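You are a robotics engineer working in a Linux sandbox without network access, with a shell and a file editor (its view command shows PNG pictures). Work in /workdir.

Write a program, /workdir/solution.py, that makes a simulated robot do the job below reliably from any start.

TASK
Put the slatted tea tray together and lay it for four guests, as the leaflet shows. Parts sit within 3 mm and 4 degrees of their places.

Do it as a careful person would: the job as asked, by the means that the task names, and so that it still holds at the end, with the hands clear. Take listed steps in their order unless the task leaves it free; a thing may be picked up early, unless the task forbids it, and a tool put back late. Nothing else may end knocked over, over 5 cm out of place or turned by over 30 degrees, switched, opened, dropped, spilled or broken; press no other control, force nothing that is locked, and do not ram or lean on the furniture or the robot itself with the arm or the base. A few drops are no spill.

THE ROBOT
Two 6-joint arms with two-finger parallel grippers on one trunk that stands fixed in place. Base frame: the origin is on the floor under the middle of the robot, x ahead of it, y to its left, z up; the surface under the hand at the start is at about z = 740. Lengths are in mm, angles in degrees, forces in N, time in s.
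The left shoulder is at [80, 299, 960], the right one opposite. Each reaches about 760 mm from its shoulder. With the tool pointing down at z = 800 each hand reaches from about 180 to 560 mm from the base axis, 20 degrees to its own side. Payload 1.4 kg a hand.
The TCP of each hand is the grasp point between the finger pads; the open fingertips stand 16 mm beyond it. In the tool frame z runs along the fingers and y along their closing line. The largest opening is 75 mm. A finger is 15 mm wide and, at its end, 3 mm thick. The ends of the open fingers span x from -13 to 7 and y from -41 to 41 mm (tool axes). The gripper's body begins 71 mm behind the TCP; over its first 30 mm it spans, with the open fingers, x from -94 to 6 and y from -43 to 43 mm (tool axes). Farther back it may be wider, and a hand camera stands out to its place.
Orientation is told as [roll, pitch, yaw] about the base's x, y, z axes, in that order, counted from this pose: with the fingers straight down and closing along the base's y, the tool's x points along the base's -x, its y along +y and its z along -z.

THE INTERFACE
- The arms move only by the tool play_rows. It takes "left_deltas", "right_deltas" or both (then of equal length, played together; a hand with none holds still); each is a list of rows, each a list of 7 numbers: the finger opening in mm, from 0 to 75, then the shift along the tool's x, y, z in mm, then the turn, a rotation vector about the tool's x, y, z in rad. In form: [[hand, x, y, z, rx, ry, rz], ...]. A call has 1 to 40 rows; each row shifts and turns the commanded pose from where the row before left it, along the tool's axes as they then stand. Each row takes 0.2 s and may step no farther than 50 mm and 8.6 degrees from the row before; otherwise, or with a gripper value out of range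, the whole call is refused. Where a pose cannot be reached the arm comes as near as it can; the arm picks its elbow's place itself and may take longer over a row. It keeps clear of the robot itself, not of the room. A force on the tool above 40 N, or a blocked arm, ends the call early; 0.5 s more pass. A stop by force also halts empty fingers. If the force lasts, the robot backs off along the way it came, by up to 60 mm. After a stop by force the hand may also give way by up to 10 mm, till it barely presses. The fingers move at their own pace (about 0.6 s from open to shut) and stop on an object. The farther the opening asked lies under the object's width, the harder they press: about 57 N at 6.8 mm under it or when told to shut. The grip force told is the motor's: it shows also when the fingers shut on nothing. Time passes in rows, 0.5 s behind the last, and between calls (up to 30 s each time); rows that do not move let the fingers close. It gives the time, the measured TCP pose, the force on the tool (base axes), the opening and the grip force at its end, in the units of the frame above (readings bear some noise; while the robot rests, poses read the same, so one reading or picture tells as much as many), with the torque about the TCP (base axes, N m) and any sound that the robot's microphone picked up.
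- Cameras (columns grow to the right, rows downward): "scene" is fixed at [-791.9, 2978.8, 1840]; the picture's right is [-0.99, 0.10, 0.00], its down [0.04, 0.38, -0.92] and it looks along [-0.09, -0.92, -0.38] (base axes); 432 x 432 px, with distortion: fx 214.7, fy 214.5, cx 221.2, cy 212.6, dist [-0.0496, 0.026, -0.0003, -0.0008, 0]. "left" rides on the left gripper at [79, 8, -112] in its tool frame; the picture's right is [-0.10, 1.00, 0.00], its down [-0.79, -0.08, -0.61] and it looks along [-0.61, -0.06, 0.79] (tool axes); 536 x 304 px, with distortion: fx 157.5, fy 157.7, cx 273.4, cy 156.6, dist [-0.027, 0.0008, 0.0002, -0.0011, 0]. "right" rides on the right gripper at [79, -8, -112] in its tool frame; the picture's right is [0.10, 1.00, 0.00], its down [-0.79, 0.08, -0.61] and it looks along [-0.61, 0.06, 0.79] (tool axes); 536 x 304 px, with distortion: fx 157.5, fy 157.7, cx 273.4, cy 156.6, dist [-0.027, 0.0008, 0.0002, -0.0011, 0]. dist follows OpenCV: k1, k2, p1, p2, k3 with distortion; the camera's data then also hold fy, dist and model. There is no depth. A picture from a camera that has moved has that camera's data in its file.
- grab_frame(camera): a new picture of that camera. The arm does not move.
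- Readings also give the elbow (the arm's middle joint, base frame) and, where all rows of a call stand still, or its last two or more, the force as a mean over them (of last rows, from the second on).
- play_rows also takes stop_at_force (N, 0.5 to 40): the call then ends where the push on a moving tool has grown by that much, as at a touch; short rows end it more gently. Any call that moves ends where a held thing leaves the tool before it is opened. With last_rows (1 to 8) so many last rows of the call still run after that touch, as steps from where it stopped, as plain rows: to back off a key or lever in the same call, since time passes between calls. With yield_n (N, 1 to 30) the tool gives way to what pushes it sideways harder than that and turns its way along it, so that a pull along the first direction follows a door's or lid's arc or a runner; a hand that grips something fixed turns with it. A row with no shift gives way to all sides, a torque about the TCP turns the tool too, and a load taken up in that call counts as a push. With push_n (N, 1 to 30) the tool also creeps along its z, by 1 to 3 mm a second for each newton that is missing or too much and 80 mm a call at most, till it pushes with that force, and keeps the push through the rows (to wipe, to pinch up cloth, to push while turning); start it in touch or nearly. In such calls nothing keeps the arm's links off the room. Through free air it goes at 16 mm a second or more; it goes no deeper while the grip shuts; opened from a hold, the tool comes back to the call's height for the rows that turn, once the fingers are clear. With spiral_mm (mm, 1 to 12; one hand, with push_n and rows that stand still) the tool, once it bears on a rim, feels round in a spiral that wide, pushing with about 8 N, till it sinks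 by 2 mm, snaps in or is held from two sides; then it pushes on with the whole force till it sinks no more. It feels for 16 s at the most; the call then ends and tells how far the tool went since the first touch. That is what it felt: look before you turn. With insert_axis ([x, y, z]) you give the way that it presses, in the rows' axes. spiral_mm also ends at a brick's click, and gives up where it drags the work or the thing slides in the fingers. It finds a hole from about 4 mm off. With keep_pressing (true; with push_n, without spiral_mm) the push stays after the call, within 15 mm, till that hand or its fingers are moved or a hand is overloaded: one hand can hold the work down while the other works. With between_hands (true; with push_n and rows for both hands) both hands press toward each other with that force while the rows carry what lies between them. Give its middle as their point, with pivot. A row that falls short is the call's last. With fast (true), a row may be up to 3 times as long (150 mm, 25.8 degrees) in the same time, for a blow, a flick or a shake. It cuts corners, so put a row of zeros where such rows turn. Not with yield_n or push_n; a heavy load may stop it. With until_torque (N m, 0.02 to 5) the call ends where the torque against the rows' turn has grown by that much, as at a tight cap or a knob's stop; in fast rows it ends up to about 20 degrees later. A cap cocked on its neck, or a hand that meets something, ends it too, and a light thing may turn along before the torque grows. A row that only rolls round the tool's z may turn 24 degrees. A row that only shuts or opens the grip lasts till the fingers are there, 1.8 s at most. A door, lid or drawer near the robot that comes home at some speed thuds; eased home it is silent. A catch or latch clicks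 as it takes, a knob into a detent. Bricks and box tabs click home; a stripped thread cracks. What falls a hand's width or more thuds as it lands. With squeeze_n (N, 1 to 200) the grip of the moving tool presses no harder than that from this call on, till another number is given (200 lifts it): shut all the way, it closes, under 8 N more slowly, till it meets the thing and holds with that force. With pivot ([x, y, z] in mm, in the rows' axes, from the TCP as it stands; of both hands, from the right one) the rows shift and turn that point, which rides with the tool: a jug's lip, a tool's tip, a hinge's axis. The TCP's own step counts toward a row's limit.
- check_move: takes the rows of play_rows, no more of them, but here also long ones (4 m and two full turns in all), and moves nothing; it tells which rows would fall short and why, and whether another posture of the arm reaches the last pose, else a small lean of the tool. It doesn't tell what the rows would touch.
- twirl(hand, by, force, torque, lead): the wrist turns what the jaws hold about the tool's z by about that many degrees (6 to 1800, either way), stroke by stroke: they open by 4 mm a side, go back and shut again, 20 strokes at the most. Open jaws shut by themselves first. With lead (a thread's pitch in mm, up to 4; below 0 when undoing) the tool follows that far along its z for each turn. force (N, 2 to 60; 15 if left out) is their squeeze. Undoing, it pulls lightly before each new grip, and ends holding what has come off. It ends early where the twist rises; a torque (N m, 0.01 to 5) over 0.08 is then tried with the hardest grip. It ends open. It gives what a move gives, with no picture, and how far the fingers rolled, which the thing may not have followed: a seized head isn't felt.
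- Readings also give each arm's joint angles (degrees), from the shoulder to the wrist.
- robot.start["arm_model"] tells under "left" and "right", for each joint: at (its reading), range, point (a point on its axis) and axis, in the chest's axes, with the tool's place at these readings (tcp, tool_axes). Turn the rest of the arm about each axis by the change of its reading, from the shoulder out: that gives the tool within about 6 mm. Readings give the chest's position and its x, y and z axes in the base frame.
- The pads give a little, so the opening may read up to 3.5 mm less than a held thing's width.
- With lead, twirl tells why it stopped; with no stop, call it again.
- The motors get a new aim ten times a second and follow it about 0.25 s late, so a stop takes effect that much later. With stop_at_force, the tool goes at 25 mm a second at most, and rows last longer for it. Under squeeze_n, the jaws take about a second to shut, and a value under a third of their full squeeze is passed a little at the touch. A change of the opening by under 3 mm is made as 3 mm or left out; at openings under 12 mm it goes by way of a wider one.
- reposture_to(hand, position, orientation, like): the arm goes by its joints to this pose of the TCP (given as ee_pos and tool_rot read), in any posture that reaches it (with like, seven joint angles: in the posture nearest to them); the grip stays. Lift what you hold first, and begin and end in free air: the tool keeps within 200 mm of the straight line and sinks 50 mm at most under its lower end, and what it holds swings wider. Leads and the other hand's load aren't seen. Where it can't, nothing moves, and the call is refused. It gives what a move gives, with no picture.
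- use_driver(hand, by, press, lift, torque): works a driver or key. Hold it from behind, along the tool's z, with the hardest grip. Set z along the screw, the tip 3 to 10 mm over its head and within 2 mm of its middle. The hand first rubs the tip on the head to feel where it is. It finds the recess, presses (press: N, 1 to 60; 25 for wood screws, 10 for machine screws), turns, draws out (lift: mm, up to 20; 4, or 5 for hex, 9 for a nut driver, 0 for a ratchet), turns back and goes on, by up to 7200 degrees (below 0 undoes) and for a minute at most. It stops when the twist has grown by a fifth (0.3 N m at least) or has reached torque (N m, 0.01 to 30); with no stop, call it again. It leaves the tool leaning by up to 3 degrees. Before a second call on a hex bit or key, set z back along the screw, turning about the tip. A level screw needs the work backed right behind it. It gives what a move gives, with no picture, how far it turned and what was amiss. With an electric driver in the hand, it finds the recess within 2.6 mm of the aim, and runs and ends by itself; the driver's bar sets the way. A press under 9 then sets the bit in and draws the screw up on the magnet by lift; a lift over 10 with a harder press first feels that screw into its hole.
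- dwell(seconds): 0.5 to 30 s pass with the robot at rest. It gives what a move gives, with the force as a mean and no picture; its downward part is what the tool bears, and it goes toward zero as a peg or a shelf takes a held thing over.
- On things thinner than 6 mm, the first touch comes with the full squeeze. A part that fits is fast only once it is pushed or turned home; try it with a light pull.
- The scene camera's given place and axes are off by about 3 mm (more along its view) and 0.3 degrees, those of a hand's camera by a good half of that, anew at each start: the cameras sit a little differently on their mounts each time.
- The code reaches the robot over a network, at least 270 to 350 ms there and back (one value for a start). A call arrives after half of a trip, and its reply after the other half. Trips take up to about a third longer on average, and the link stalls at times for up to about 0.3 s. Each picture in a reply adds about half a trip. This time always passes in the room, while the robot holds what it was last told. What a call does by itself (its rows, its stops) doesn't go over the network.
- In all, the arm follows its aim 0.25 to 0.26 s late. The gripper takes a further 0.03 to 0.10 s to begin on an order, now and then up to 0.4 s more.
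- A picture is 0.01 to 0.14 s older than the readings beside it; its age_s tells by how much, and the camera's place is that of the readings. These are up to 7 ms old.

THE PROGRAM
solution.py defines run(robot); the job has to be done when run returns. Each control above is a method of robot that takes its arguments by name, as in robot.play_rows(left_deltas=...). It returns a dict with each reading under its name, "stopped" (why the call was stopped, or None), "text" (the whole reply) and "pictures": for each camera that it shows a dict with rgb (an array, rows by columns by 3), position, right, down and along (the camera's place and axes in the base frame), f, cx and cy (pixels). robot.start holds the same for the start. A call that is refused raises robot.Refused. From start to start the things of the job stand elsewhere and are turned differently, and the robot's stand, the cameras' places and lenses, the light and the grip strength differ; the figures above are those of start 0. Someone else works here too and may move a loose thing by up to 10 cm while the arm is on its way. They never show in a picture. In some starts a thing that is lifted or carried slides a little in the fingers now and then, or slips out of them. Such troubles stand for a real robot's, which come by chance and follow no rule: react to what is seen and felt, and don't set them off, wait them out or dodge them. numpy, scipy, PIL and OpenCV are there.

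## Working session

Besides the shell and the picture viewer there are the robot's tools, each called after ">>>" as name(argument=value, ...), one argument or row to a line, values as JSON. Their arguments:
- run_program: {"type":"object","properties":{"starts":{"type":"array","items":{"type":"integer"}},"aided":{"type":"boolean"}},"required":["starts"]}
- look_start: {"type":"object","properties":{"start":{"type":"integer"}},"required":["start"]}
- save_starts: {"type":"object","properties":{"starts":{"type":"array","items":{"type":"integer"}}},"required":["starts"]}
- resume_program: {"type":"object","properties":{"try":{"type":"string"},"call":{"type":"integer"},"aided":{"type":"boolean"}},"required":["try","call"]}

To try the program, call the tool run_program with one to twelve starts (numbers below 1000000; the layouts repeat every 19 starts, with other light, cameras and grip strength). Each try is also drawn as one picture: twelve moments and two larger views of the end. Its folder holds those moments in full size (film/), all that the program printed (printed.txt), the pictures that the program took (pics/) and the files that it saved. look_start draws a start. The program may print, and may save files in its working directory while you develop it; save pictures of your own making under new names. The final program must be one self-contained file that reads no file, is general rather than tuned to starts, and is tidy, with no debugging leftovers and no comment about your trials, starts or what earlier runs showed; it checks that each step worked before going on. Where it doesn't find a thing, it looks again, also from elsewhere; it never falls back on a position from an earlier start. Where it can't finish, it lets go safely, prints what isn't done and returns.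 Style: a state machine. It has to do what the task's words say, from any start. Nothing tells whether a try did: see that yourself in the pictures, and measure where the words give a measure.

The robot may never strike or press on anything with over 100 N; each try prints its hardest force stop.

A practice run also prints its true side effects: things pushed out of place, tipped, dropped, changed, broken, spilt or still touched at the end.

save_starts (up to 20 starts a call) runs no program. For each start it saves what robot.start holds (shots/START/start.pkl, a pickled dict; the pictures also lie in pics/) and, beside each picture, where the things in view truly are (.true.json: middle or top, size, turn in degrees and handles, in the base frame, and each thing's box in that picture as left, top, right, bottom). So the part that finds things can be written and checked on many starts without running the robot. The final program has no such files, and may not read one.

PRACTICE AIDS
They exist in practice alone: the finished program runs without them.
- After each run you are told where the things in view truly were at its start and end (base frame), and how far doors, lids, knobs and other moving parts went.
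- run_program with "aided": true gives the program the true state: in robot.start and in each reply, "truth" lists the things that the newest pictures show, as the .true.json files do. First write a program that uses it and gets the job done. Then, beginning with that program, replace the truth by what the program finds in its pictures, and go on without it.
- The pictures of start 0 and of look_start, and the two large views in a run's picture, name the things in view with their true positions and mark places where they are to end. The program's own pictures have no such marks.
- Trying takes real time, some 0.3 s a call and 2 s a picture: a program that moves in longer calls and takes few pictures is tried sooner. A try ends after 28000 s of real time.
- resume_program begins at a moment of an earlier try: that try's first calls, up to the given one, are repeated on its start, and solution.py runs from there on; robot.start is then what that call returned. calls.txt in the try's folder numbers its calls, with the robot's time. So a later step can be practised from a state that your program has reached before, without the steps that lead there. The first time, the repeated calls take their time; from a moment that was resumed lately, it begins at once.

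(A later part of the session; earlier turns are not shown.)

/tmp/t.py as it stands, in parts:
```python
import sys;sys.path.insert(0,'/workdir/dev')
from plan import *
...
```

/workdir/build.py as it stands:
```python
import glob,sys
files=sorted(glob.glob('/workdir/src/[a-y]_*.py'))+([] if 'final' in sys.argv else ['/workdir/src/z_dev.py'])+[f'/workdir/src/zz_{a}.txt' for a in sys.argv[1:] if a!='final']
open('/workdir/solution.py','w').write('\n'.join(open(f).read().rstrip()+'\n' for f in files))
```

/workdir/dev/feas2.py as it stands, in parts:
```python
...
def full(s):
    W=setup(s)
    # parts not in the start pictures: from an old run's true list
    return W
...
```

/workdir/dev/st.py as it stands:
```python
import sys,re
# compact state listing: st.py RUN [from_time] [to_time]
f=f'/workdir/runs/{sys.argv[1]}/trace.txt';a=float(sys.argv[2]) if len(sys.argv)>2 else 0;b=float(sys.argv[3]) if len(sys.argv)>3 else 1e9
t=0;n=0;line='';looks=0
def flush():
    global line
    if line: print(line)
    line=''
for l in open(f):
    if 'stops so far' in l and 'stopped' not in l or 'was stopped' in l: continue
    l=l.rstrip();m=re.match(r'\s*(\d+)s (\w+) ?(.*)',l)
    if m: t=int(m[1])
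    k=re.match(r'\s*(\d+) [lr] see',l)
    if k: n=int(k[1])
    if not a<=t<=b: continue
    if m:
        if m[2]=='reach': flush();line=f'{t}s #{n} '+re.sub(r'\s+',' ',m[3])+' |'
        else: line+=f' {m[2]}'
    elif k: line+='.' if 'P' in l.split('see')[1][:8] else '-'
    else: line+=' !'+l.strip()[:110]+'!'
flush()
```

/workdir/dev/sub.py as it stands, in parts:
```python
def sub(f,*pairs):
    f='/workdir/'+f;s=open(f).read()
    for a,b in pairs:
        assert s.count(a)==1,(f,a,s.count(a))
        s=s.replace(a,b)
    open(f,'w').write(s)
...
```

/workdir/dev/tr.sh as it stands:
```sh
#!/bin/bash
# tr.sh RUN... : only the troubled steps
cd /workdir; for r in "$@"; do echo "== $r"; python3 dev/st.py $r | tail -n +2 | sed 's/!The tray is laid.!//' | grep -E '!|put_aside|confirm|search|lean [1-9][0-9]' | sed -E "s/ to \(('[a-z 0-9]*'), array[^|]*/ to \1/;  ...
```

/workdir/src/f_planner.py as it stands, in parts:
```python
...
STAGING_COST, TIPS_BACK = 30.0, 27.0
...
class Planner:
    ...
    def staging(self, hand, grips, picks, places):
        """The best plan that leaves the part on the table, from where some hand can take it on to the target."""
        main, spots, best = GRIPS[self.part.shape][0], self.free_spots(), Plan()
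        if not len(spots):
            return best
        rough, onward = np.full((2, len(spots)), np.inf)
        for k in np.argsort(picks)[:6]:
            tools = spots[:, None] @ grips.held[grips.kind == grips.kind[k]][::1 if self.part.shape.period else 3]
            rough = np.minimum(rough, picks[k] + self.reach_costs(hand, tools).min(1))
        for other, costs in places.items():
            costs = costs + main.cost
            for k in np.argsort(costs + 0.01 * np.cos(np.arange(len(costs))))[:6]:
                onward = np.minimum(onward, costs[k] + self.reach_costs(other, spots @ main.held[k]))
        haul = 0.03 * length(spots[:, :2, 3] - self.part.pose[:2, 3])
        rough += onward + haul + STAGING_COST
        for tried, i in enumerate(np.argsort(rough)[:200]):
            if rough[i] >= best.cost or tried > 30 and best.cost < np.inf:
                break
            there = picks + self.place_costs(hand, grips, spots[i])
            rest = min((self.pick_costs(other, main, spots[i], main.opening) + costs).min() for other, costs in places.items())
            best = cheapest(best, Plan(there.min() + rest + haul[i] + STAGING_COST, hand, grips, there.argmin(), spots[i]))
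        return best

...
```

View /workdir/v/map250.png

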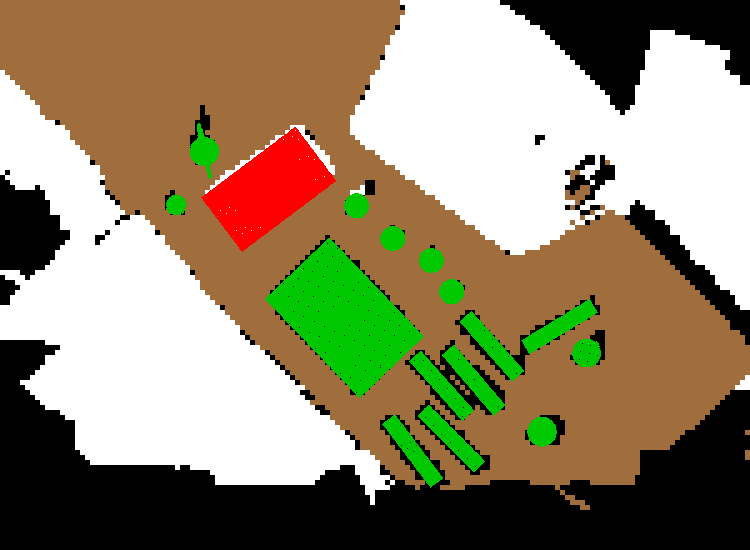

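```bash
cd /workdir; cat > /tmp/e.py <<'E'
import sys; sys.path.insert(0,'/workdir/dev')
from sub import *
sub('src/f_planner.py',
('''        rough, onward = np.full((2, len(spots)), np.inf)
''','''        rough, onward = np.full(len(spots), np.inf), np.full(len(spots), 5 * STAGING_COST)
'''),
('''        """The best plan that leaves the part on the table, from where some hand can take it on to the target."""
''','''        """The best plan that leaves the part on the table, from where some hand can take it on to the target. The spots are
        ranked roughly, by the arms' reach with a few grips, and then tried in full."""
'''))
E
python3 /tmp/e.py; python3 build.py; python3 /tmp/t.py | head -8; time python3 dev/plan.py 2 3 14 18
```

```text
160 [20. 30. 38. 45. 50. 54. 58. 61.]
[705.88 161.52] -70 264.8554160800273 left 1 [-0.4   2.69  0.48 19.92  0.   16.71] 50.0 [695. 165.] 150.0
[727.33 141.31] -53 264.29068439125996 left 1 [-0.1   1.46  0.13 10.52  0.    7.64] 54.0 [695. 165.] 150.0
[673.26 168.71] -75 166.35630740921877 left 1 [-0.4   2.48  0.4  18.38  0.   18.38] 45.0 [665. 195.] 150.0
[730. 177.] -52 263.4286002935312 left 1 [-0.1   1.46  0.13 10.52  0.    7.64] 54.0 [695. 165.] 150.0
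[721. 163.] -52 259.75699570131235 left 1 [-0.1   1.46  0.13 10.52  0.    7.64] 54.0 [695. 165.] 150.0
[644. 195.] -52 59.25132257215323 left 0 [0. 0. 0. 0. 0. 0.] 30.0 [474.  21.] -135.0
[745. 195.] -65 262.67663024249714 left 1 [-0.89  4.16  1.23 32.36  0.   23.51] 54.0 [695. 195.] 150.0
2 11s slat5:l-30(56)>l0 slat6:la0(107)>l0 pitche:l-20(33) teapot:la54(97)>l0 lid:l38(59)>l0 cup3:l30(37) cup 4:?
3 11s drippa:l30(59) slat1:l10(37) slat2:r0(52)>l20(20) slat3:r0(47)>l10 slat5:r-20(32) slat6:r10(33) teapot:lb58(154)>l30(35) lid:l38(98)>l30(35) cup1:r0(42)>l0 cup2:r30(35) cup3:r38(69)>r10 cup4:r58(107)>l0
14 9s slat5:l-20(36) slat6:l38(73)>l0 pitche:r0(39)>l0 teapot:l30(51)>l0 lid:l58(93)>l0 cup4:l30(35)
18 21s slat5:la0(61)>l0 slat6:rb50(113)>l0 pitche:l20(20) teapot:la54(95)>l0 sieve:r0(36)>l0 lid:l30(35) cup1:l0(18) cup2:l20(20) cup3:l10(35) cup4:la61(129)>l0
real	0m56.686s
user	0m56.212s
sys	0m0.224s
```

>>> run_program(
  starts=[250,269,288,326,345,364],
  aided=true,
)

```text
start 250: the program ran to its end; ended at 1591 s after 1015 calls; force stops 0; side effects: none; picture: runs/046_start250/film.png
truly, at the start (base frame, mm): drip pan middle [644.0, 195.0, 752.0], turned -52.0 degrees; slat middle [209.0, -121.0, 746.0], turned -52.0 degrees; slat middle [236.0, -198.0, 746.0], turned -44.0 degrees; slat middle [342.0, -176.0, 746.0], turned -47.0 degrees; slat middle [354.0, -240.0, 746.0], turned -49.0 degrees; slat middle [423.0, -276.0, 746.0], turned -47.0 degrees; slat middle [465.0, -411.0, 746.0], turned 32.0 degrees; clay teapot middle [802.0, 307.0, 768.0], turned 14.0 degrees; clay teapot lid middle [694.0, 362.0, 754.0], turned 7.0 degrees; tea pitcher middle [413.0, -466.0, 773.0], turned -47.0 degrees; tea sieve middle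 [253.0, -379.0, 753.0], turned 44.0 degrees; tasting cup middle [699.0, 1.0, 756.0], turned 34.0 degrees; tasting cup middle [635.0, -73.0, 756.0], turned -37.0 degrees; tasting cup middle [593.0, -151.0, 756.0], turned -35.0 degrees; tasting cup middle [531.0, -193.0, 756.0], turned -120.0 degrees; tea tray frame middle [474.0, 21.0, 764.0], turned -135.0 degrees
truly, at the end (base frame, mm): drip pan middle [473.0, 22.0, 760.0], turned -135.0 degrees; slat middle [402.0, -49.0, 782.0], turned -135.0 degrees; slat middle [545.0, 90.0, 782.0], turned 45.0 degrees; slat middle [517.0, 63.0, 782.0], turned 45.0 degrees; slat middle [488.0, 35.0, 782.0], turned 45.0 degrees; slat middle [459.0, 7.0, 782.0], turned -135.0 degrees; slat middle [431.0, -21.0, 782.0], turned 45.0 degrees; clay teapot middle [541.0, 39.0, 816.0], turned -135.0 degrees; clay teapot lid middle [541.0, 40.0, 851.0], turned -9.0 degrees; tea pitcher middle [455.0, -46.0, 821.0], turned 43.0 degrees; tea sieve middle [456.0, -47.0, 853.0], turned -75.0 degrees; tasting cup middle [372.0, -12.0, 804.0], turned 38.0 degrees; tasting cup middle [417.0, 33.0, 804.0], turned 37.0 degrees; tasting cup middle [462.0, 77.0, 804.0], turned 19.0 degrees; tasting cup middle [505.0, 121.0, 804.0], turned -117.0 degrees
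SUMMARY troubles 0 states 187 mem 166 [('drip pan', 2), ('cup 2', 2)] undone []

start 269: the program ran to its end; ended at 2464 s after 1611 calls; force stops 0; side effects: none; picture: runs/046_start269/film.png
truly, at the start (base frame, mm): drip pan middle [644.0, 195.0, 752.0], turned -52.0 degrees; slat middle [209.0, -121.0, 746.0], turned -52.0 degrees; slat middle [236.0, -198.0, 746.0], turned -44.0 degrees; slat middle [342.0, -176.0, 746.0], turned -47.0 degrees; slat middle [354.0, -240.0, 746.0], turned -49.0 degrees; slat middle [423.0, -276.0, 746.0], turned -47.0 degrees; slat middle [465.0, -411.0, 746.0], turned 32.0 degrees; clay teapot middle [802.0, 307.0, 768.0], turned 14.0 degrees; clay teapot lid middle [694.0, 362.0, 754.0], turned 7.0 degrees; tea pitcher middle [413.0, -466.0, 773.0], turned -47.0 degrees; tea sieve middle [253.0, -379.0, 753.0], turned 44.0 degrees; tasting cup middle [699.0, 1.0, 756.0], turned 34.0 degrees; tasting cup middle [635.0, -73.0, 756.0], turned -37.0 degrees; tasting cup middle [593.0, -151.0, 756.0], turned -35.0 degrees; tasting cup middle [531.0, -193.0, 756.0], turned -120.0 degrees; tea tray frame middle [474.0, 21.0, 764.0], turned -135.0 degrees
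truly, at the end (base frame, mm): drip pan middle [474.0, 22.0, 760.0], turned 45.0 degrees; slat middle [403.0, -48.0, 782.0], turned -135.0 degrees; slat middle [546.0, 92.0, 782.0], turned 45.0 degrees; slat middle [518.0, 64.0, 782.0], turned 45.0 degrees; slat middle [489.0, 35.0, 782.0], turned 45.0 degrees; slat middle [461.0, 8.0, 782.0], turned -135.0 degrees; slat middle [432.0, -20.0, 782.0], turned 45.0 degrees; clay teapot middle [541.0, 41.0, 816.0], turned -135.0 degrees; clay teapot lid middle [541.0, 41.0, 851.0], turned 32.0 degrees; tea pitcher middle [455.0, -46.0, 821.0], turned 44.0 degrees; tea sieve middle [456.0, -45.0, 853.0], turned 77.0 degrees; tasting cup middle [374.0, -10.0, 804.0], turned 107.0 degrees; tasting cup middle [418.0, 33.0, 804.0], turned -132.0 degrees; tasting cup middle [463.0, 76.0, 804.0], turned 20.0 degrees; tasting cup middle [506.0, 120.0, 804.0], turned -117.0 degrees
SUMMARY troubles 3 states 273 mem 225 [('drip pan', 2), ('slat 1', 2), ('pitcher', 3), ('teapot', 2), ('sieve', 2), ('lid', 2), ('cup 2', 2)] undone []

start 288: the program ran to its end; ended at 2850 s after 1866 calls; force stops 0; side effects: none; picture: runs/046_start288/film.png
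truly, at the start (base frame, mm): drip pan middle [644.0, 195.0, 752.0], turned -52.0 degrees; slat middle [209.0, -121.0, 746.0], turned -52.0 degrees; slat middle [236.0, -198.0, 746.0], turned -44.0 degrees; slat middle [342.0, -176.0, 746.0], turned -47.0 degrees; slat middle [354.0, -240.0, 746.0], turned -49.0 degrees; slat middle [423.0, -276.0, 746.0], turned -47.0 degrees; slat middle [465.0, -411.0, 746.0], turned 32.0 degrees; clay teapot middle [802.0, 307.0, 768.0], turned 14.0 degrees; clay teapot lid middle [694.0, 362.0, 754.0], turned 7.0 degrees; tea pitcher middle [413.0, -466.0, 773.0], turned -47.0 degrees; tea sieve middle [253.0, -379.0, 753.0], turned 44.0 degrees; tasting cup middle [699.0, 1.0, 756.0], turned 34.0 degrees; tasting cup middle [635.0, -73.0, 756.0], turned -37.0 degrees; tasting cup middle [593.0, -151.0, 756.0], turned -35.0 degrees; tasting cup middle [531.0, -193.0, 756.0], turned -120.0 degrees; tea tray frame middle [474.0, 21.0, 764.0], turned -135.0 degrees
truly, at the end (base frame, mm): slat middle [403.0, -49.0, 782.0], turned -135.0 degrees; slat middle [546.0, 91.0, 782.0], turned 45.0 degrees; slat middle [517.0, 63.0, 782.0], turned 45.0 degrees; slat middle [488.0, 35.0, 782.0], turned 45.0 degrees; slat middle [460.0, 6.0, 782.0], turned -135.0 degrees; slat middle [433.0, -22.0, 782.0], turned 45.0 degrees; clay teapot middle [542.0, 38.0, 816.0], turned -136.0 degrees; clay teapot lid middle [584.0, 177.0, 754.0], turned -35.0 degrees; tea pitcher middle [454.0, -50.0, 821.0], turned 44.0 degrees; tea sieve middle [525.0, -153.0, 753.0], turned -91.0 degrees; tasting cup middle [699.0, 1.0, 756.0], turned 34.0 degrees; tasting cup middle [635.0, -73.0, 756.0], turned -37.0 degrees; tasting cup middle [464.0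, 79.0, 804.0], turned 10.0 degrees; tasting cup middle [506.0, 121.0, 804.0], turned -117.0 degrees
SUMMARY troubles 0 states 310 mem 203 [('pitcher', 8), ('teapot', 3), ('sieve', 8), ('cup 3', 0), ('cup 4', 0)] undone ['sieve', 'lid', 'cup 2', 'cup 3', 'cup 4']

start 326: the program ran to its end; ended at 1933 s after 1205 calls; force stops 0; side effects: none; picture: runs/046_start326/film.png
truly, at the start (base frame, mm): drip pan middle [644.0, 195.0, 752.0], turned -52.0 degrees; slat middle [209.0, -121.0, 746.0], turned -52.0 degrees; slat middle [236.0, -198.0, 746.0], turned -44.0 degrees; slat middle [342.0, -176.0, 746.0], turned -47.0 degrees; slat middle [354.0, -240.0, 746.0], turned -49.0 degrees; slat middle [423.0, -276.0, 746.0], turned -47.0 degrees; slat middle [465.0, -411.0, 746.0], turned 32.0 degrees; clay teapot middle [802.0, 307.0, 768.0], turned 14.0 degrees; clay teapot lid middle [694.0, 362.0, 754.0], turned 7.0 degrees; tea pitcher middle [413.0, -466.0, 773.0], turned -47.0 degrees; tea sieve middle [253.0, -379.0, 753.0], turned 44.0 degrees; tasting cup middle [699.0, 1.0, 756.0], turned 34.0 degrees; tasting cup middle [635.0, -73.0, 756.0], turned -37.0 degrees; tasting cup middle [593.0, -151.0, 756.0], turned -35.0 degrees; tasting cup middle [531.0, -193.0, 756.0], turned -120.0 degrees; tea tray frame middle [474.0, 21.0, 764.0], turned -135.0 degrees
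truly, at the end (base frame, mm): drip pan middle [474.0, 22.0, 760.0], turned 45.0 degrees; slat middle [403.0, -49.0, 782.0], turned -135.0 degrees; slat middle [545.0, 91.0, 782.0], turned 45.0 degrees; slat middle [517.0, 63.0, 782.0], turned 45.0 degrees; slat middle [489.0, 35.0, 782.0], turned 45.0 degrees; slat middle [459.0, 7.0, 782.0], turned 45.0 degrees; slat middle [432.0, -21.0, 782.0], turned 45.0 degrees; clay teapot middle [541.0, 38.0, 816.0], turned -134.0 degrees; clay teapot lid middle [542.0, 39.0, 851.0], turned -6.0 degrees; tea pitcher middle [455.0, -47.0, 821.0], turned 44.0 degrees; tea sieve middle [455.0, -47.0, 853.0], turned -74.0 degrees; tasting cup middle [374.0, -10.0, 804.0], turned 78.0 degrees; tasting cup middle [418.0, 32.0, 804.0], turned 36.0 degrees; tasting cup middle [463.0, 77.0, 804.0], turned 11.0 degrees; tasting cup middle [506.0, 120.0, 804.0], turned 55.0 degrees
SUMMARY troubles 4 states 229 mem 223 [('drip pan', 2), ('pitcher', 2), ('teapot', 2)] undone []

start 345: the program ran to its end; ended at 2689 s after 1783 calls; force stops 0; side effects: none; picture: runs/046_start345/film.png
truly, at the start (base frame, mm): drip pan middle [644.0, 195.0, 752.0], turned -52.0 degrees; slat middle [209.0, -121.0, 746.0], turned -52.0 degrees; slat middle [237.0, -197.0, 746.0], turned -44.0 degrees; slat middle [342.0, -176.0, 746.0], turned -47.0 degrees; slat middle [354.0, -240.0, 746.0], turned -49.0 degrees; slat middle [423.0, -276.0, 746.0], turned -47.0 degrees; slat middle [465.0, -411.0, 746.0], turned 32.0 degrees; clay teapot middle [802.0, 308.0, 768.0], turned 14.0 degrees; clay teapot lid middle [694.0, 362.0, 754.0], turned 7.0 degrees; tea pitcher middle [413.0, -466.0, 773.0], turned -47.0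 degrees; tea sieve middle [254.0, -379.0, 753.0], turned 44.0 degrees; tasting cup middle [699.0, 1.0, 756.0], turned 34.0 degrees; tasting cup middle [635.0, -73.0, 756.0], turned -37.0 degrees; tasting cup middle [593.0, -151.0, 756.0], turned -35.0 degrees; tasting cup middle [531.0, -193.0, 756.0], turned -120.0 degrees; tea tray frame middle [474.0, 21.0, 764.0], turned -135.0 degrees
truly, at the end (base frame, mm): drip pan middle [475.0, 25.0, 760.0], turned 45.0 degrees; slat middle [404.0, -47.0, 782.0], turned -135.0 degrees; slat middle [546.0, 92.0, 782.0], turned 45.0 degrees; slat middle [518.0, 64.0, 782.0], turned 45.0 degrees; slat middle [488.0, 37.0, 782.0], turned 45.0 degrees; slat middle [460.0, 8.0, 782.0], turned -135.0 degrees; slat middle [433.0, -20.0, 782.0], turned 45.0 degrees; clay teapot middle [541.0, 39.0, 816.0], turned -136.0 degrees; clay teapot lid middle [541.0, 40.0, 851.0], turned -9.0 degrees; tea pitcher middle [456.0, -46.0, 821.0], turned 45.0 degrees; tea sieve middle [457.0, -46.0, 853.0], turned -112.0 degrees; tasting cup middle [375.0, -9.0, 804.0], turned 78.0 degrees; tasting cup middle [419.0, 33.0, 804.0], turned 38.0 degrees; tasting cup middle [463.0, 78.0, 804.0], turned 10.0 degrees; tasting cup middle [509.0, 122.0, 804.0], turned -117.0 degrees
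SUMMARY troubles 0 states 307 mem 192 [('slat 1', 2), ('pitcher', 3), ('teapot', 4), ('sieve', 2), ('lid', 6), ('cup 1', 2)] undone []

start 364: the program ran to its end; ended at 1792 s after 1096 calls; force stops 0; side effects: none; picture: runs/046_start364/film.png
truly, at the start (base frame, mm): drip pan middle [644.0, 195.0, 752.0], turned -52.0 degrees; slat middle [209.0, -121.0, 746.0], turned -52.0 degrees; slat middle [236.0, -198.0, 746.0], turned -44.0 degrees; slat middle [342.0, -176.0, 746.0], turned -47.0 degrees; slat middle [354.0, -240.0, 746.0], turned -49.0 degrees; slat middle [423.0, -276.0, 746.0], turned -47.0 degrees; slat middle [465.0, -411.0, 746.0], turned 32.0 degrees; clay teapot middle [802.0, 307.0, 768.0], turned 14.0 degrees; clay teapot lid middle [694.0, 362.0, 754.0], turned 7.0 degrees; tea pitcher middle [413.0, -466.0, 773.0], turned -47.0 degrees; tea sieve middle [253.0, -379.0, 753.0], turned 44.0 degrees; tasting cup middle [699.0, 1.0, 756.0], turned 34.0 degrees; tasting cup middle [635.0, -73.0, 756.0], turned -37.0 degrees; tasting cup middle [593.0, -151.0, 756.0], turned -35.0 degrees; tasting cup middle [531.0, -193.0, 756.0], turned -120.0 degrees; tea tray frame middle [474.0, 21.0, 764.0], turned -135.0 degrees
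truly, at the end (base frame, mm): drip pan middle [474.0, 22.0, 760.0], turned -135.0 degrees; slat middle [404.0, -49.0, 782.0], turned 45.0 degrees; slat middle [544.0, 92.0, 782.0], turned 45.0 degrees; slat middle [517.0, 63.0, 782.0], turned 45.0 degrees; slat middle [489.0, 35.0, 782.0], turned 45.0 degrees; slat middle [459.0, 7.0, 782.0], turned 45.0 degrees; slat middle [432.0, -21.0, 782.0], turned 45.0 degrees; clay teapot middle [541.0, 38.0, 816.0], turned -136.0 degrees; clay teapot lid middle [543.0, 39.0, 851.0], turned -18.0 degrees; tea pitcher middle [455.0, -47.0, 821.0], turned 45.0 degrees; tea sieve middle [457.0, -46.0, 853.0], turned -73.0 degrees; tasting cup middle [418.0, 33.0, 804.0], turned 108.0 degrees; tasting cup middle [612.0, -17.0, 756.0], turned -39.0 degrees; tasting cup middle [462.0, 77.0, 804.0], turned 19.0 degrees; tasting cup middle [506.0, 121.0, 804.0], turned 63.0 degrees
SUMMARY troubles 3 states 208 mem 244 [('drip pan', 3), ('cup 2', 2), ('cup 4', 0)] undone ['cup 4']
```

```bash
cd /workdir; python3 dev/st.py 046_start288 | sed -E "s/ to \(('[a-z 0-9]*'), array[^|]*/ to \1/; s/\.[0-9]+//g" | cut -c1-170 | tail -n +10; echo; dev/tr.sh 046_start364
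```

```text
561s #342 slat 6 right fam 0 at [ 196 -125 740] lean 0 tilt 20 to 'slat 6'|. grasp.... carry-. set_down....... feel_in. check...
629s #388 pitcher right fam 0 at [ 393 -474. 739] lean 0 tilt 0 to 'pitcher'|. grasp.. carry.. set_down............... check..
713s #442 teapot left fam 2 at [794 292. 739] lean 1 tilt 57 to 'table'|. grasp...... carry.. set_aside.... check..
768s #482 teapot left fam 0 at [550 192 740. ] lean 0 tilt 30 to 'teapot'|. grasp..... carry.. set_down........... check..
849s #536 pitcher right fam 0 at [448 -58 788] lean 0 tilt 10 to 'pitcher'|. grasp.. carry.. set_down.. check..
883s #558 sieve right fam 0 at [ 237. -384 740] lean 0 tilt 0 to 'sieve'|. grasp..... carry.. set_down.... feel_in....----. check....
981s #621 pitcher right fam 0 at [449 -58 840] lean 0 tilt 10 to 'table'|. grasp.. carry.. set_aside.. check..
1013s #642 pitcher right fam 0 at [446 -57 788] lean 0 tilt 10 to 'pitcher'|. grasp... carry.. set_down......... check..
1069s #684 sieve right fam 0 at [ 394 -194 740] lean 0 tilt 0 to 'sieve'|. grasp... carry.- set_down-..- feel_in---- feel_in--------- feel_in------ feel_in---- feel_in- c
1231s #773 teapot left fam 0 at [532 27 787. ] lean 2 tilt 32 to 'teapot'|. grasp..... carry.. set_down....................... check..
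1352s #861 sieve right fam 0 at [459 -64 851] lean 22 tilt 22 to 'sieve'|. grasp... carry.. set_down.. check....
1400s #890 sieve right fam 0 at [453 -56 840] lean 0 tilt 0 to 'sieve'|. grasp..... carry.. set_down....... check..
1458s #935 pitcher right fam 0 at [453 -56 840] lean 1 tilt 1 to 'table'|. grasp.... carry-. set_aside... check..
1508s #965 pitcher right fam 0 at [460 -63 788] lean 1 tilt 10 to 'pitcher'|. grasp..... carry.. set_down... check..
1558s #998 teapot left fam 0 at [537. 31 785] lean 4 tilt 27 to 'teapot'|. grasp... carry.. set_down............... check..
1642s #1059 pitcher right fam 0 at [444 -55 788] lean 0 tilt 10 to 'pitcher'|. grasp.. carry.. set_down....... check..
1693s #1096 sieve right fam 0 at [ 395 -193 740] lean 0 tilt 0 to 'sieve'|. grasp.. carry.- set_down.----.........---.---. check..
1822s #1171 lid left fam 0 at [690 349 740. ] lean 0 tilt 38 to 'table'|. grasp........ carry.. set_aside.... check..
1881s #1217 lid left fam 0 at [633 314 740. ] lean 0 tilt 30 to 'lid'|. grasp.... carry.. set_down......... check..
1946s #1262 pitcher right fam 0 at [448. -56 840] lean 0 tilt 10 to 'table'|. grasp...... carry.. set_aside.. check..
1994s #1296 sieve right fam 0 at [ 393 -193 740. ] lean 0 tilt 0 to 'sieve'|. grasp.. carry.. set_down....................... check..
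2095s #1371 cup 1 right fam 0 at [ 518 -200 739] lean 0 tilt 0 to 'table'|. grasp..... carry.. set_aside... check..
2152s #1404 cup 1 left fam 0 at [ 304 -105 740] lean 0 tilt 0 to 'cup 1'|. grasp... carry.. set_down............... check..
2234s #1462 cup 2 right fam 0 at [ 581 -160 739] lean 1 tilt 21 to 'cup 2'|. grasp....... carry.. set_down..... check....
2318s #1513 sieve right fam 0 at [449 -55 840] lean 0 tilt 10 to 'sieve'|. grasp.... carry.. set_down........................... put_aside carry.. set_aside.. check..
2444s #1610 sieve right fam 0 at [ 484 -163 740. ] lean 0 tilt 0 to 'sieve'|. grasp.. carry.- set_down........-...- feel_in----- feel_in------- feel_in-- put_aside carry-
2606s #1701 pitcher right fam 0 at [452 -55 788] lean 0 tilt 10 to 'pitcher'|. grasp... carry.. set_down...... check....
2665s #1741 pitcher right fam 0 at [446 -59 788] lean 0 tilt 10 to 'pitcher'|. grasp... carry.. set_down....... check..
2722s #1780 teapot left fam 0 at [535 30 835] lean 1 tilt 29 to 'table'|. grasp.. carry.. set_aside.. check..
2761s #1802 pitcher right fam 0 at [445 -56 787] lean 0 tilt 10 to 'pitcher'|. grasp.... carry.. set_down.............. check... give_up finish !Not done: sieve, lid, cup

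== 046_start364
47s #25 drip pan left fam 0 at [636 182. 740. ] lean 0 tilt 30 to 'drip pan'|. grasp........ carry.. set_down.... put_aside carry.. set_aside. recover carry.. set_aside... check..
1430s #939 cup 3 right fam 0 at [ 517 -162 739] lean 0 tilt 10 to 'cup 3'|. grasp...... carry.. set_down............ check.. !no way to take the cup to its place! search----- !MEM search 161 -> 237! !no way to take the cup to its place! search----- !no way to take the cup to its place! search----- !no way to take the cup to its 
1735s #1080 cup 4 right fam 1 at [603 -28 740. ] lean 0 tilt 58 to 'table'|. !no way to take the cup to its place! search----- !no way to take the cup to its place! search give_up finish !Not done: cup 4! 
```

```bash
cd /workdir && ls && wc -l src/* && cat build.py && cat dev/tr.sh && ls runs | tail -20
```

```text
build.py
dev
list_truth.py
mont.py
pics
runs
shots
show.py
showlog.py
solution.py
src
start0
v
   100 src/a_geometry.py
   339 src/b_shapes.py
   242 src/c_vision.py
   236 src/d_arm.py
   545 src/e_world.py
   357 src/f_planner.py
   439 src/g_job.py
    75 src/z_dev.py
    16 src/zz_drop.txt
     2 src/zz_from.txt
    31 src/zz_top.txt
  2382 total
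import glob,sys
files=sorted(glob.glob('/workdir/src/[a-y]_*.py'))+([] if 'final' in sys.argv else ['/workdir/src/z_dev.py'])+[f'/workdir/src/zz_{a}.txt' for a in sys.argv[1:] if a!='final']
open('/workdir/solution.py','w').write('\n'.join(open(f).read().rstrip()+'\n' for f in files))
#!/bin/bash
# tr.sh RUN... : only the troubled steps
cd /workdir; for r in "$@"; do echo "== $r"; python3 dev/st.py $r | tail -n +2 | sed 's/!The tray is laid.!//' | grep -E '!|put_aside|confirm|search|lean [1-9][0-9]' | sed -E "s/ to \(('[a-z 0-9]*'), array[^|]*/ to \1/; s/TEXT [0-9]* //g; s/!carry: practice drop!//; s/!\['heard: thud'\]!//; s/!SUMMARY.*//; s/\['stopped in row [0-9]+ \([a-z ]*\): ([a-z ]*)[^!]*/\1/g; s/share [0-9.]* //; s/\.[0-9]+//g" | cut -c1-330; done
043_start244
044_start238
045_start245
045_start246
045_start247
045_start248
045_start249
045_start250
045_start251
045_start252
045_start253
045_start254
045_start255
045_start256
046_start250
046_start269
046_start288
046_start326
046_start345
046_start364
```

```bash
cd /workdir && cat src/g_job.py
```

```text
# --------------------------------------------------------------------------------------------------------------- job

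PATIENCE = 450


class Goal:
    """A place that the leaflet gives for a part, in the axes of what it sits on. From `entry` above it the way down is
    narrow, and `play` is how closely the part has to be lined up there. Once let go it may be `within` of the place.
    A part that sits on a vessel belongs both on that vessel's axis and on the axis that the vessel should have had."""

    def __init__(self, name, shape, base, place, entry, play, within=2.3, under=None):
        self.name, self.shape, self.base, self.place, self.under = name, shape, base, place, under
        self.entry, self.play, self.within = entry, play, within
        self.gap = 2.5 if shape is SLAT and base else 4.5
        self.part, self.tries, self.done = None, 0, False

    @property
    def amends(self):
        """The shift from the one axis halfway to the other, as far as the vessel's mouth allows."""
        return np.clip((self.under.pose - self.base.pose)[:2, 3] / 2, -0.9, 0.9) if self.under else np.zeros(2)

    @property
    def pose(self):
        return self.place if self.base is None else flat(*self.amends, 0) @ self.base.pose @ self.place

    def misses(self, part):
        """How far a part is off sideways, in height, in turn and in lean."""
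        off = inverse(self.pose) @ part.pose
        aside = max(length(off[:2, 3] + side * self.amends @ self.pose[:2, :2]) for side in (-1, 1))
        return aside, off[2, 3], abs(wrap(heading(off), self.shape.period)) if self.shape.period else 0.0, lean(off)

    def is_met_by(self, part, allowance=0.0):
        if part.lost:
            return False
        aside, above, turned, leaning = self.misses(part)
        within = min(2.5, self.within + 0.3 * self.tries + allowance)
        return aside < within and turned < within + 0.7 and abs(above) < 3 and leaning < 4


def on_table(shape, spot):
    return Goal("table", shape, None, spot, 8, 3.0)


def leaflet_steps(world):
    frame, top = world.frame, FRAME.height
    (teapot,), (pitcher,) = world.of(TEAPOT), world.of(PITCHER)
    vessels = [Goal("pitcher", PITCHER, frame, flat(60, 35, top, 180), 7, 0.8, 1.15),
               Goal("teapot", TEAPOT, frame, flat(-60, 35, top), 7, 0.8, 1.15)]
    return [Goal("drip pan", PAN, frame, flat(0, 0, FRAME.floor), 19, 1.2, 1.6),
            *[Goal(f"slat {i + 1}", SLAT, frame, flat(40 * i - 100, 0, FRAME.ledge_top), 16, 0.7) for i in range(6)],
            *vessels,
            Goal("sieve", SIEVE, pitcher, flat(0, 0, PITCHER.height - SIEVE.plug), 18, 0.9, 1.8, vessels[0]),
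            Goal("lid", LID, teapot, flat(0, 0, TEAPOT.height - LID.plug), 13, 0.8, 1.8, vessels[1]),
            *[Goal(f"cup {i + 1}", CUP, frame, flat(62 * i - 93, -47, top), 7, 1.0, 1.3) for i in range(4)]]


class Job:
    """The state machine: each state is a method that returns the next one."""

    def __init__(self, robot):
        self.robot, self.hands = robot, [Hand(robot, "left"), Hand(robot, "right")]
        self.world = World(self.hands)
        self.goals = leaflet_steps(self.world)
        self.hand, self.parked = self.hands[0], set()
        self.goal = self.stop = self.part = self.grips = self.grip = self.turn = None
        self.banned, self.searches = [], 0

    def run(self):
        state, patience = self.survey, PATIENCE
        while state and patience > -10:
            patience -= 1
            try:
                state = state() if patience else self.give_up
            except Trouble as trouble:
                print(f"{state.__name__}: {trouble}")
                state = self.recover if patience > 0 and state not in (self.give_up, self.finish) else self.give_up
                patience = patience if state == self.recover else min(patience, 0)
        undone = [goal.name for goal in self.goals if not goal.done]
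        print("Not done: " + ", ".join(undone) if undone else "The tray is laid.")

    # ---- states

    def survey(self):
        for hand in self.hands:
            hand.anchor(hand.q)
            self.world.look(hand, self.robot.start["pictures"][hand.side])
        for hand in self.hands:
            self.sweep(hand, 480, (-40, -5, 30, 65))
        for spin in (-70, 70) if not self.world.frame.lost else ():
            self.view(self.world.frame.pose[:3, 3], 270, spin)
        return self.choose

    def choose(self):
        """Take the first step that is not done, or no longer, and the part for it that is easiest to get."""
        for goal in self.goals:
            if goal.done and goal.shape not in (PAN, SLAT) and goal.part.in_view:
                goal.done = goal.is_met_by(goal.part, 1.0)
        goal = next((goal for goal in self.goals if not goal.done), None)
        if goal is None:
            return self.inspect
        if goal is not self.goal:
            self.goal, self.banned, self.searches = goal, [], 0
        taken = [other.part for other in self.goals if other.done]
        parts = [part for part in self.world.of(goal.shape) if part not in taken and not part.lost]
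        if goal.base.lost or not parts:
            return self.search
        for other, part in product(self.goals, parts):
            if other.shape is goal.shape and not other.done and other.is_met_by(part):
                self.settle(other, part)
                return self.choose
        if goal.tries > 7:
            return self.give_up
        target = goal.pose
        plans = {part: Planner(self.world, part).plan(target, self.banned) for part in parts}
        self.part = min(plans, key=lambda part: plans[part].cost - 1000 * part.astray - 40 * (part is self.part))
        plan, load = plans[self.part], self.world.load_on(self.part)
        if load:
            self.part, plan = load, Planner(self.world, load).plan(load.pose, self.banned, direct=False)
        if plan.cost == np.inf:
            print(f"no way to take the {self.part.shape.name} to its place")
            self.part.misses, self.part.cramped = 1, True
            return self.search
        if self.part.hits < 2:
            return self.confirm
        _, hand, self.grips, self.grip, spot = plan
        self.stop = None if spot is None else goal if spot is target else on_table(self.part.shape, spot)
        self.use(hand)
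        return self.reach

    def confirm(self):
        """Look from a safe height at a part that has been seen only once, before the hand comes down near it."""
        self.part.hits += 1
        self.view(self.part.middle, 250)
        return self.choose

    def search(self):
        """Look for what is missing: from all sides where it was last, as it may have fallen over, then all over the table."""
        self.searches += 1
        if self.searches > 8:
            return self.give_up
        wanted = [part.shape for part in (self.goal, self.goal.base, self.part) if part]
        lost = [part for part in self.world.parts if part.lost and part.shape in wanted]
        for part, attempt in product(lost, range(2)):
            if part.lost and part.local is not None:
                pictures = self.circle(part, 36 * attempt + 13 * self.searches)
                self.world.locate(part, self.hand, pictures)
        for hand in self.hands:
            if not lost or any(part.lost for part in lost):
                pictures = self.sweep(hand, (620, 260, 430)[self.searches % 3], np.arange(-70, 95, 32) + 5 * self.searches)
                for part in lost:
                    self.world.locate(part, hand, pictures)
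        return self.choose

    def reach(self):
        """Bring the open hand over the part and make sure that the part is still there."""
        hand, part, grips = self.hand, self.part, self.grips
        planner, planned = Planner(self.world, part), part.pose
        hand.opening = planner.pick_opening(grips)
        expected = planner.pick_costs(hand, grips, part.resting, hand.opening)[self.grip]
        self.banned.append((hand, grips, self.grip))
        hand.follow(Planner(self.world).route(hand, raised(self.start_pose(), 40)))
        for _ in range(2):
            self.world.check_heading(hand, self.world.look(hand), part)
            if part.in_view or part.lost or part.fallen:
                break
            hand.rise(25)
        else:
            part.misses += 1
        if part.lost or differ(part.shape, planned, part.pose, 15, 12):
            self.banned.pop()
            return self.choose
        costs = Planner(self.world, part).pick_costs(hand, grips, part.resting, hand.opening)
        if costs[self.grip] == np.inf or costs[self.grip] > expected + 30 and len(self.banned) < 3:
            return self.choose
        return self.grasp

    def grasp(self):
        hand, part, grips, world = self.hand, self.part, self.grips, self.world
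        if not self.line_up(self.start_pose, 2.0, 4):
            raise Trouble(f"the {part.shape.name} is not where it was")
        self.line_up(self.grasp_pose, 1.5, 4)
        hand.fingers(0, squeeze_n=grips.squeeze)
        if not self.holds():
            raise Trouble(f"the fingers closed to {hand.width} mm on the {part.shape.name}")
        self.banned.pop()
        for goal in self.goals:
            goal.done &= goal.part is not part
        world.attach(part, hand)
        part.misses, part.cramped = 0, False
        world.blur(part, (1, 1.5, 0.7, 1, 1, 1.5))
        give = difference(grips.approach[self.grip], grips.held[self.grip])
        options = [inverse(nudge(give * share)) @ part.local for share in (1, 0.66, 0.33, 0)]
        hand.rise(max(35, self.goal.entry + 15), 40)
        if length(give) > 1:
            part.local = options[0]
            world.find_in_hand(hand, hand.picture(), part, options)
            world.blur(part, LOOSE / 2)
        return self.carry

    def carry(self):
        """Bring the part over its next stop, unless it has come to sit so in the fingers that it cannot go there."""
        hand, part, stop = self.hand, self.part, self.stop
        self.world.look(hand)
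        self.check_hold()
        if stop is None or stop.base and (stop.base.lost or lean(part.local @ self.grips.held[self.grip]) > 15):
            return self.put_aside
        planner, held = Planner(self.world, part), part.local
        self.turn = planner.turn_for(hand, stop.pose, self.grips.release)
        if self.turn is None:
            return self.put_aside
        hand.follow(planner.route(hand, raised(self.place_pose(), stop.entry + (32 if part.shape is PAN else 18))), 110)
        self.world.blur(part, (1, 0.2, 1, 0.3, 1.5, 0.3))
        self.world.look(hand)
        self.check_hold()
        if stop.base and stop.base.lost or differ(part.shape, held, part.local, 12, 10):
            return self.carry
        return self.set_down if stop.base else self.set_aside

    def put_aside(self):
        """Find a spot on the table for a held part that cannot go to its place as it is held."""
        spot = Planner(self.world, self.part).spot_for(self.hand, self.grips.release)
        if spot is None:
            self.lay_down()
            return self.search
        self.stop = on_table(self.part.shape, spot)
        return self.carry

    def set_aside(self):
        """Lower the part onto the table; one that has to be let go leaning tips upright by itself."""
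        hand = self.hand
        self.line_up(lambda: raised(self.place_pose(), self.stop.entry), self.stop.play, 3)
        self.check_hold()
        if not hand.held_up:
            hand.shift(raised(self.place_pose(), -3.5), 14, learn=False)
            self.world.look(hand)
        if lean(self.stop.pose) < 3:
            return self.let_go
        self.world.drop(self.part)
        hand.fingers(self.grips.release)
        hand.shift(raised(hand.pose @ flat(0, 0, -25), 5), 20, learn=False)
        hand.rise(50)
        return self.search

    def set_down(self):
        """Line the part up just over its place and lower it, until it is seen to sit there."""
        hand, part, stop = self.hand, self.part, self.stop
        stop.tries += 1
        if part.shape is PAN:
            self.line_up(lambda: raised(self.place_pose(), FRAME.height - FRAME.floor + 3), 3.0, 3)
        for attempt in range(5):
            steady = self.line_up(lambda: raised(self.place_pose(), stop.entry), stop.play, 6)
            self.check_hold()
            if hand.held_up:
                hand.rise(30, 30)
                break
            if not steady:
                raise Trouble(f"the {part.shape.name} or its place has shifted")
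            hand.shift(raised(self.place_pose(), -3.5), 14, learn=False)
            self.world.look(hand)
            if stop.entry > 10 and stop.misses(part)[1] > stop.gap:
                self.feel_in()
            aside, above, turned, _ = stop.misses(part)
            if above < stop.gap and aside < stop.within + 0.15 * attempt and turned < 1.5 + stop.play:
                return self.let_go
            if attempt == 4 and aside < 4 and above < 12:
                return self.let_go
            hand.rise(stop.entry + 6, 30)
            self.world.look(hand)
        self.banned.append((hand, self.grips, self.grip))
        return self.put_aside

    def let_go(self):
        hand, part, stop = self.hand, self.part, self.stop
        sits = stop.misses(part)[1] < stop.gap and not hand.held_up
        self.world.attach(part, stop.base)
        doubt = 1.4 if part.shape is CUP else 0.8
        self.world.blur(part, (doubt, doubt, 1.5, 1.5, 1.5, 1) if sits else LOOSE)
        if stop.entry < 10 or sits and part.shape is not SLAT:
            self.world.seat(part, stop.place[2, 3] if stop.base else TABLE)
        hand.fingers(self.grips.release)
        hand.rise(self.grips.entry + 8, 30)
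        return self.check

    def check(self):
        """Look at the part that was let go from two heights and, if that leaves a doubt, from the sides. That a slat has
        an end up on the rim shows only from the side."""
        hand, part, stop = self.hand, self.part, self.stop
        hand.opening = WIDE_OPEN
        for height in (10, 35):
            hand.rise(height)
            self.world.check_heading(hand, self.world.look(hand), part)
        if part.shape is SLAT and stop.base:
            self.world.blur(part, (0, 0, 3, 2.5, 0, 0))
            self.view((stop.pose @ flat(-75 * np.sign(stop.place[0, 3]), -40, 0))[:3, 3], 180, hands=[hand])
        for spin in (40, -40):
            if not part.in_view or stop.base and not stop.is_met_by(part):
                self.view(stop.pose[:3, 3], 190, spin)
        return self.choose

    def inspect(self):
        """Look the finished tray over, and go back to whatever has shifted."""
        for x in (-50, 50):
            self.view(apply(self.world.frame.pose, np.array([[x, 0, FRAME.height]]))[0], 220)
        for goal in self.goals:
            goal.done = goal.shape in (PAN, SLAT) or goal.is_met_by(goal.part, 1.0)
        return self.finish if all(goal.done for goal in self.goals) else self.choose

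    def finish(self):
        for hand in self.hands:
            self.park(hand)

    def recover(self):
        """After trouble: carry on with a part that is still held, or else open the hand, back off and look again."""
        hand, part = self.hand, self.part
        carried = part and part.parent is hand
        if carried and self.holds():
            self.world.blur(part, LOOSE / 2)
            hand.back_off(20)
            return self.carry
        if carried:
            self.world.drop(part)
            self.searches = 0
        if hand.opening < WIDE_OPEN:
            hand.fingers(hand.opening or self.grips.opening)
        hand.back_off(np.clip(TABLE + 200 - hand.pose[2, 3], 0, 70))
        hand.opening = WIDE_OPEN
        if carried:
            return self.search
        self.world.look(hand)
        if part and part.local is not None and part.astray and not part.in_view:
            part.misses += 1
        return self.choose

    def give_up(self):
        """Set down what is held, open the hand and move clear."""
        if self.part and self.part.parent is self.hand:
            self.lay_down()
        return self.finish

    # ---- what the states are made of

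    def grasp_pose(self):
        return self.part.resting @ self.grips.approach[self.grip]

    def start_pose(self):
        return self.grips.start(self.grasp_pose(), lean(self.part.pose))

    def place_pose(self):
        return self.stop.pose @ self.turn @ inverse(self.part.local)

    def holds(self):
        return -6 < self.hand.width - self.grips.width < (12 if self.grips.least_cost else 3.5) and self.hand.width > 2

    def check_hold(self):
        if not self.holds():
            raise Trouble(f"the {self.part.shape.name} has left the fingers")

    def settle(self, goal, part):
        goal.part, goal.done, part.covered = part, True, part.shape is PAN
        self.world.attach(part, goal.base)
        self.world.seat(part, goal.place[2, 3])

    def line_up(self, target, play, tries):
        """Move to a pose that the pictures keep correcting; each correction is made on a short way down from above,
        since the joints stick in very small steps. Returns whether the part stayed in its place."""
        hand, first, held_up = self.hand, target(), 0
        for attempt in range(tries):
            if attempt:
                hand.shift(raised(target(), 8), 40, learn=False)
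            hand.shift(target(), 25 if attempt else 40)
            self.world.look(hand)
            held_up += hand.held_up
            if held_up > 1 or self.part.lost or length(target()[:3, 3] - first[:3, 3]) > 12:
                return False
            off = target() @ inverse(hand.pose)
            ends = apply(hand.pose, np.zeros((1, 3))) if self.part.parent is not hand else apply(self.part.pose, sole(self.part.shape))
            if length((apply(off, ends) - ends)[:, :2]).max() < play and abs((apply(off, ends) - ends)[:, 2].mean()) < 2:
                break
        return True

    def feel_in(self):
        """Slide a part that has caught on an edge round its place, bearing lightly on it, so that it drops in."""
        hand, angle = self.hand, np.radians(np.arange(0, 720, 45))
        radius = 3.5 * np.sin(angle / 4) ** 0.5
        way = [flat(r * np.cos(a), r * np.sin(a), -5) @ self.place_pose() for r, a in zip(radius, angle)]
        hand.follow(hand.joints_near(np.array(way + [raised(self.place_pose(), -3)])), 10, learn=False)
        self.world.blur(self.part, (0.7, 0.3, 0.7, 0.5, 2, 0.5))
        self.world.blur(self.stop.base, (1, 1, 0, 0, 0, 0.5))
        self.world.look(hand)

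    def lay_down(self):
        """Lower the held part, as it is, onto whatever is under it, and let it go."""
        hand, part = self.hand, self.part
        gap = -Planner(self.world, part).depths(apply(part.pose, part.shape.surface), 0)[0]
        hand.shift(raised(hand.pose, -gap - 1), 25, learn=False)
        self.world.drop(part)
        hand.fingers(self.grips.release)
        hand.rise(self.grips.entry + 20, 30)

    def use(self, hand):
        """Make room for one arm by parking the other."""
        for other in self.hands:
            if other is not hand:
                self.park(other)
        self.hand = hand
        self.parked.discard(hand)

    def park(self, hand):
        if hand not in self.parked:
            self.hand, hand.opening = hand, WIDE_OPEN
            hand.follow(Planner(self.world).route(hand, flat(205, 510 * hand.sign, 1000, 55 * hand.sign) @ pose(R=DOWN)), 200)
            self.parked.add(hand)

    def view(self, point, height, spin=0.0, hands=None, fallen=None):
        """Look at a point with the nearest hand that can."""
        planner = Planner(self.world)
        for hand in hands or sorted(self.hands, key=lambda hand: length(point - hand.shoulder)):
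            tool = planner.viewpoint(hand, point, height, spin)
            if tool is not None:
                self.use(hand)
                hand.opening = WIDE_OPEN
                hand.follow(planner.route(hand, tool), 200)
                return self.world.look(hand, fallen=fallen)

    def circle(self, part, start):
        """Pictures from all round the place where a lost part is thought to be."""
        middle, fallen = part.middle, None if part is self.world.frame else part.shape
        views = [self.view(middle + turn(2, start + 72 * i) @ (75, 0, 0), 230, 20 * i - 40, fallen=fallen) for i in range(5)]
        return list(filter(None, views))

    def sweep(self, hand, radius, bearings):
        """Pictures along an arc round a shoulder."""
        points = turn(2, hand.sign * np.array(bearings)) @ (radius, 0, TABLE - hand.shoulder[2]) + hand.shoulder
        return list(filter(None, [self.view(point, 330, hands=[hand]) for point in points if self.world.among_kit(point)]))


def run(robot):
    Job(robot).run()
```

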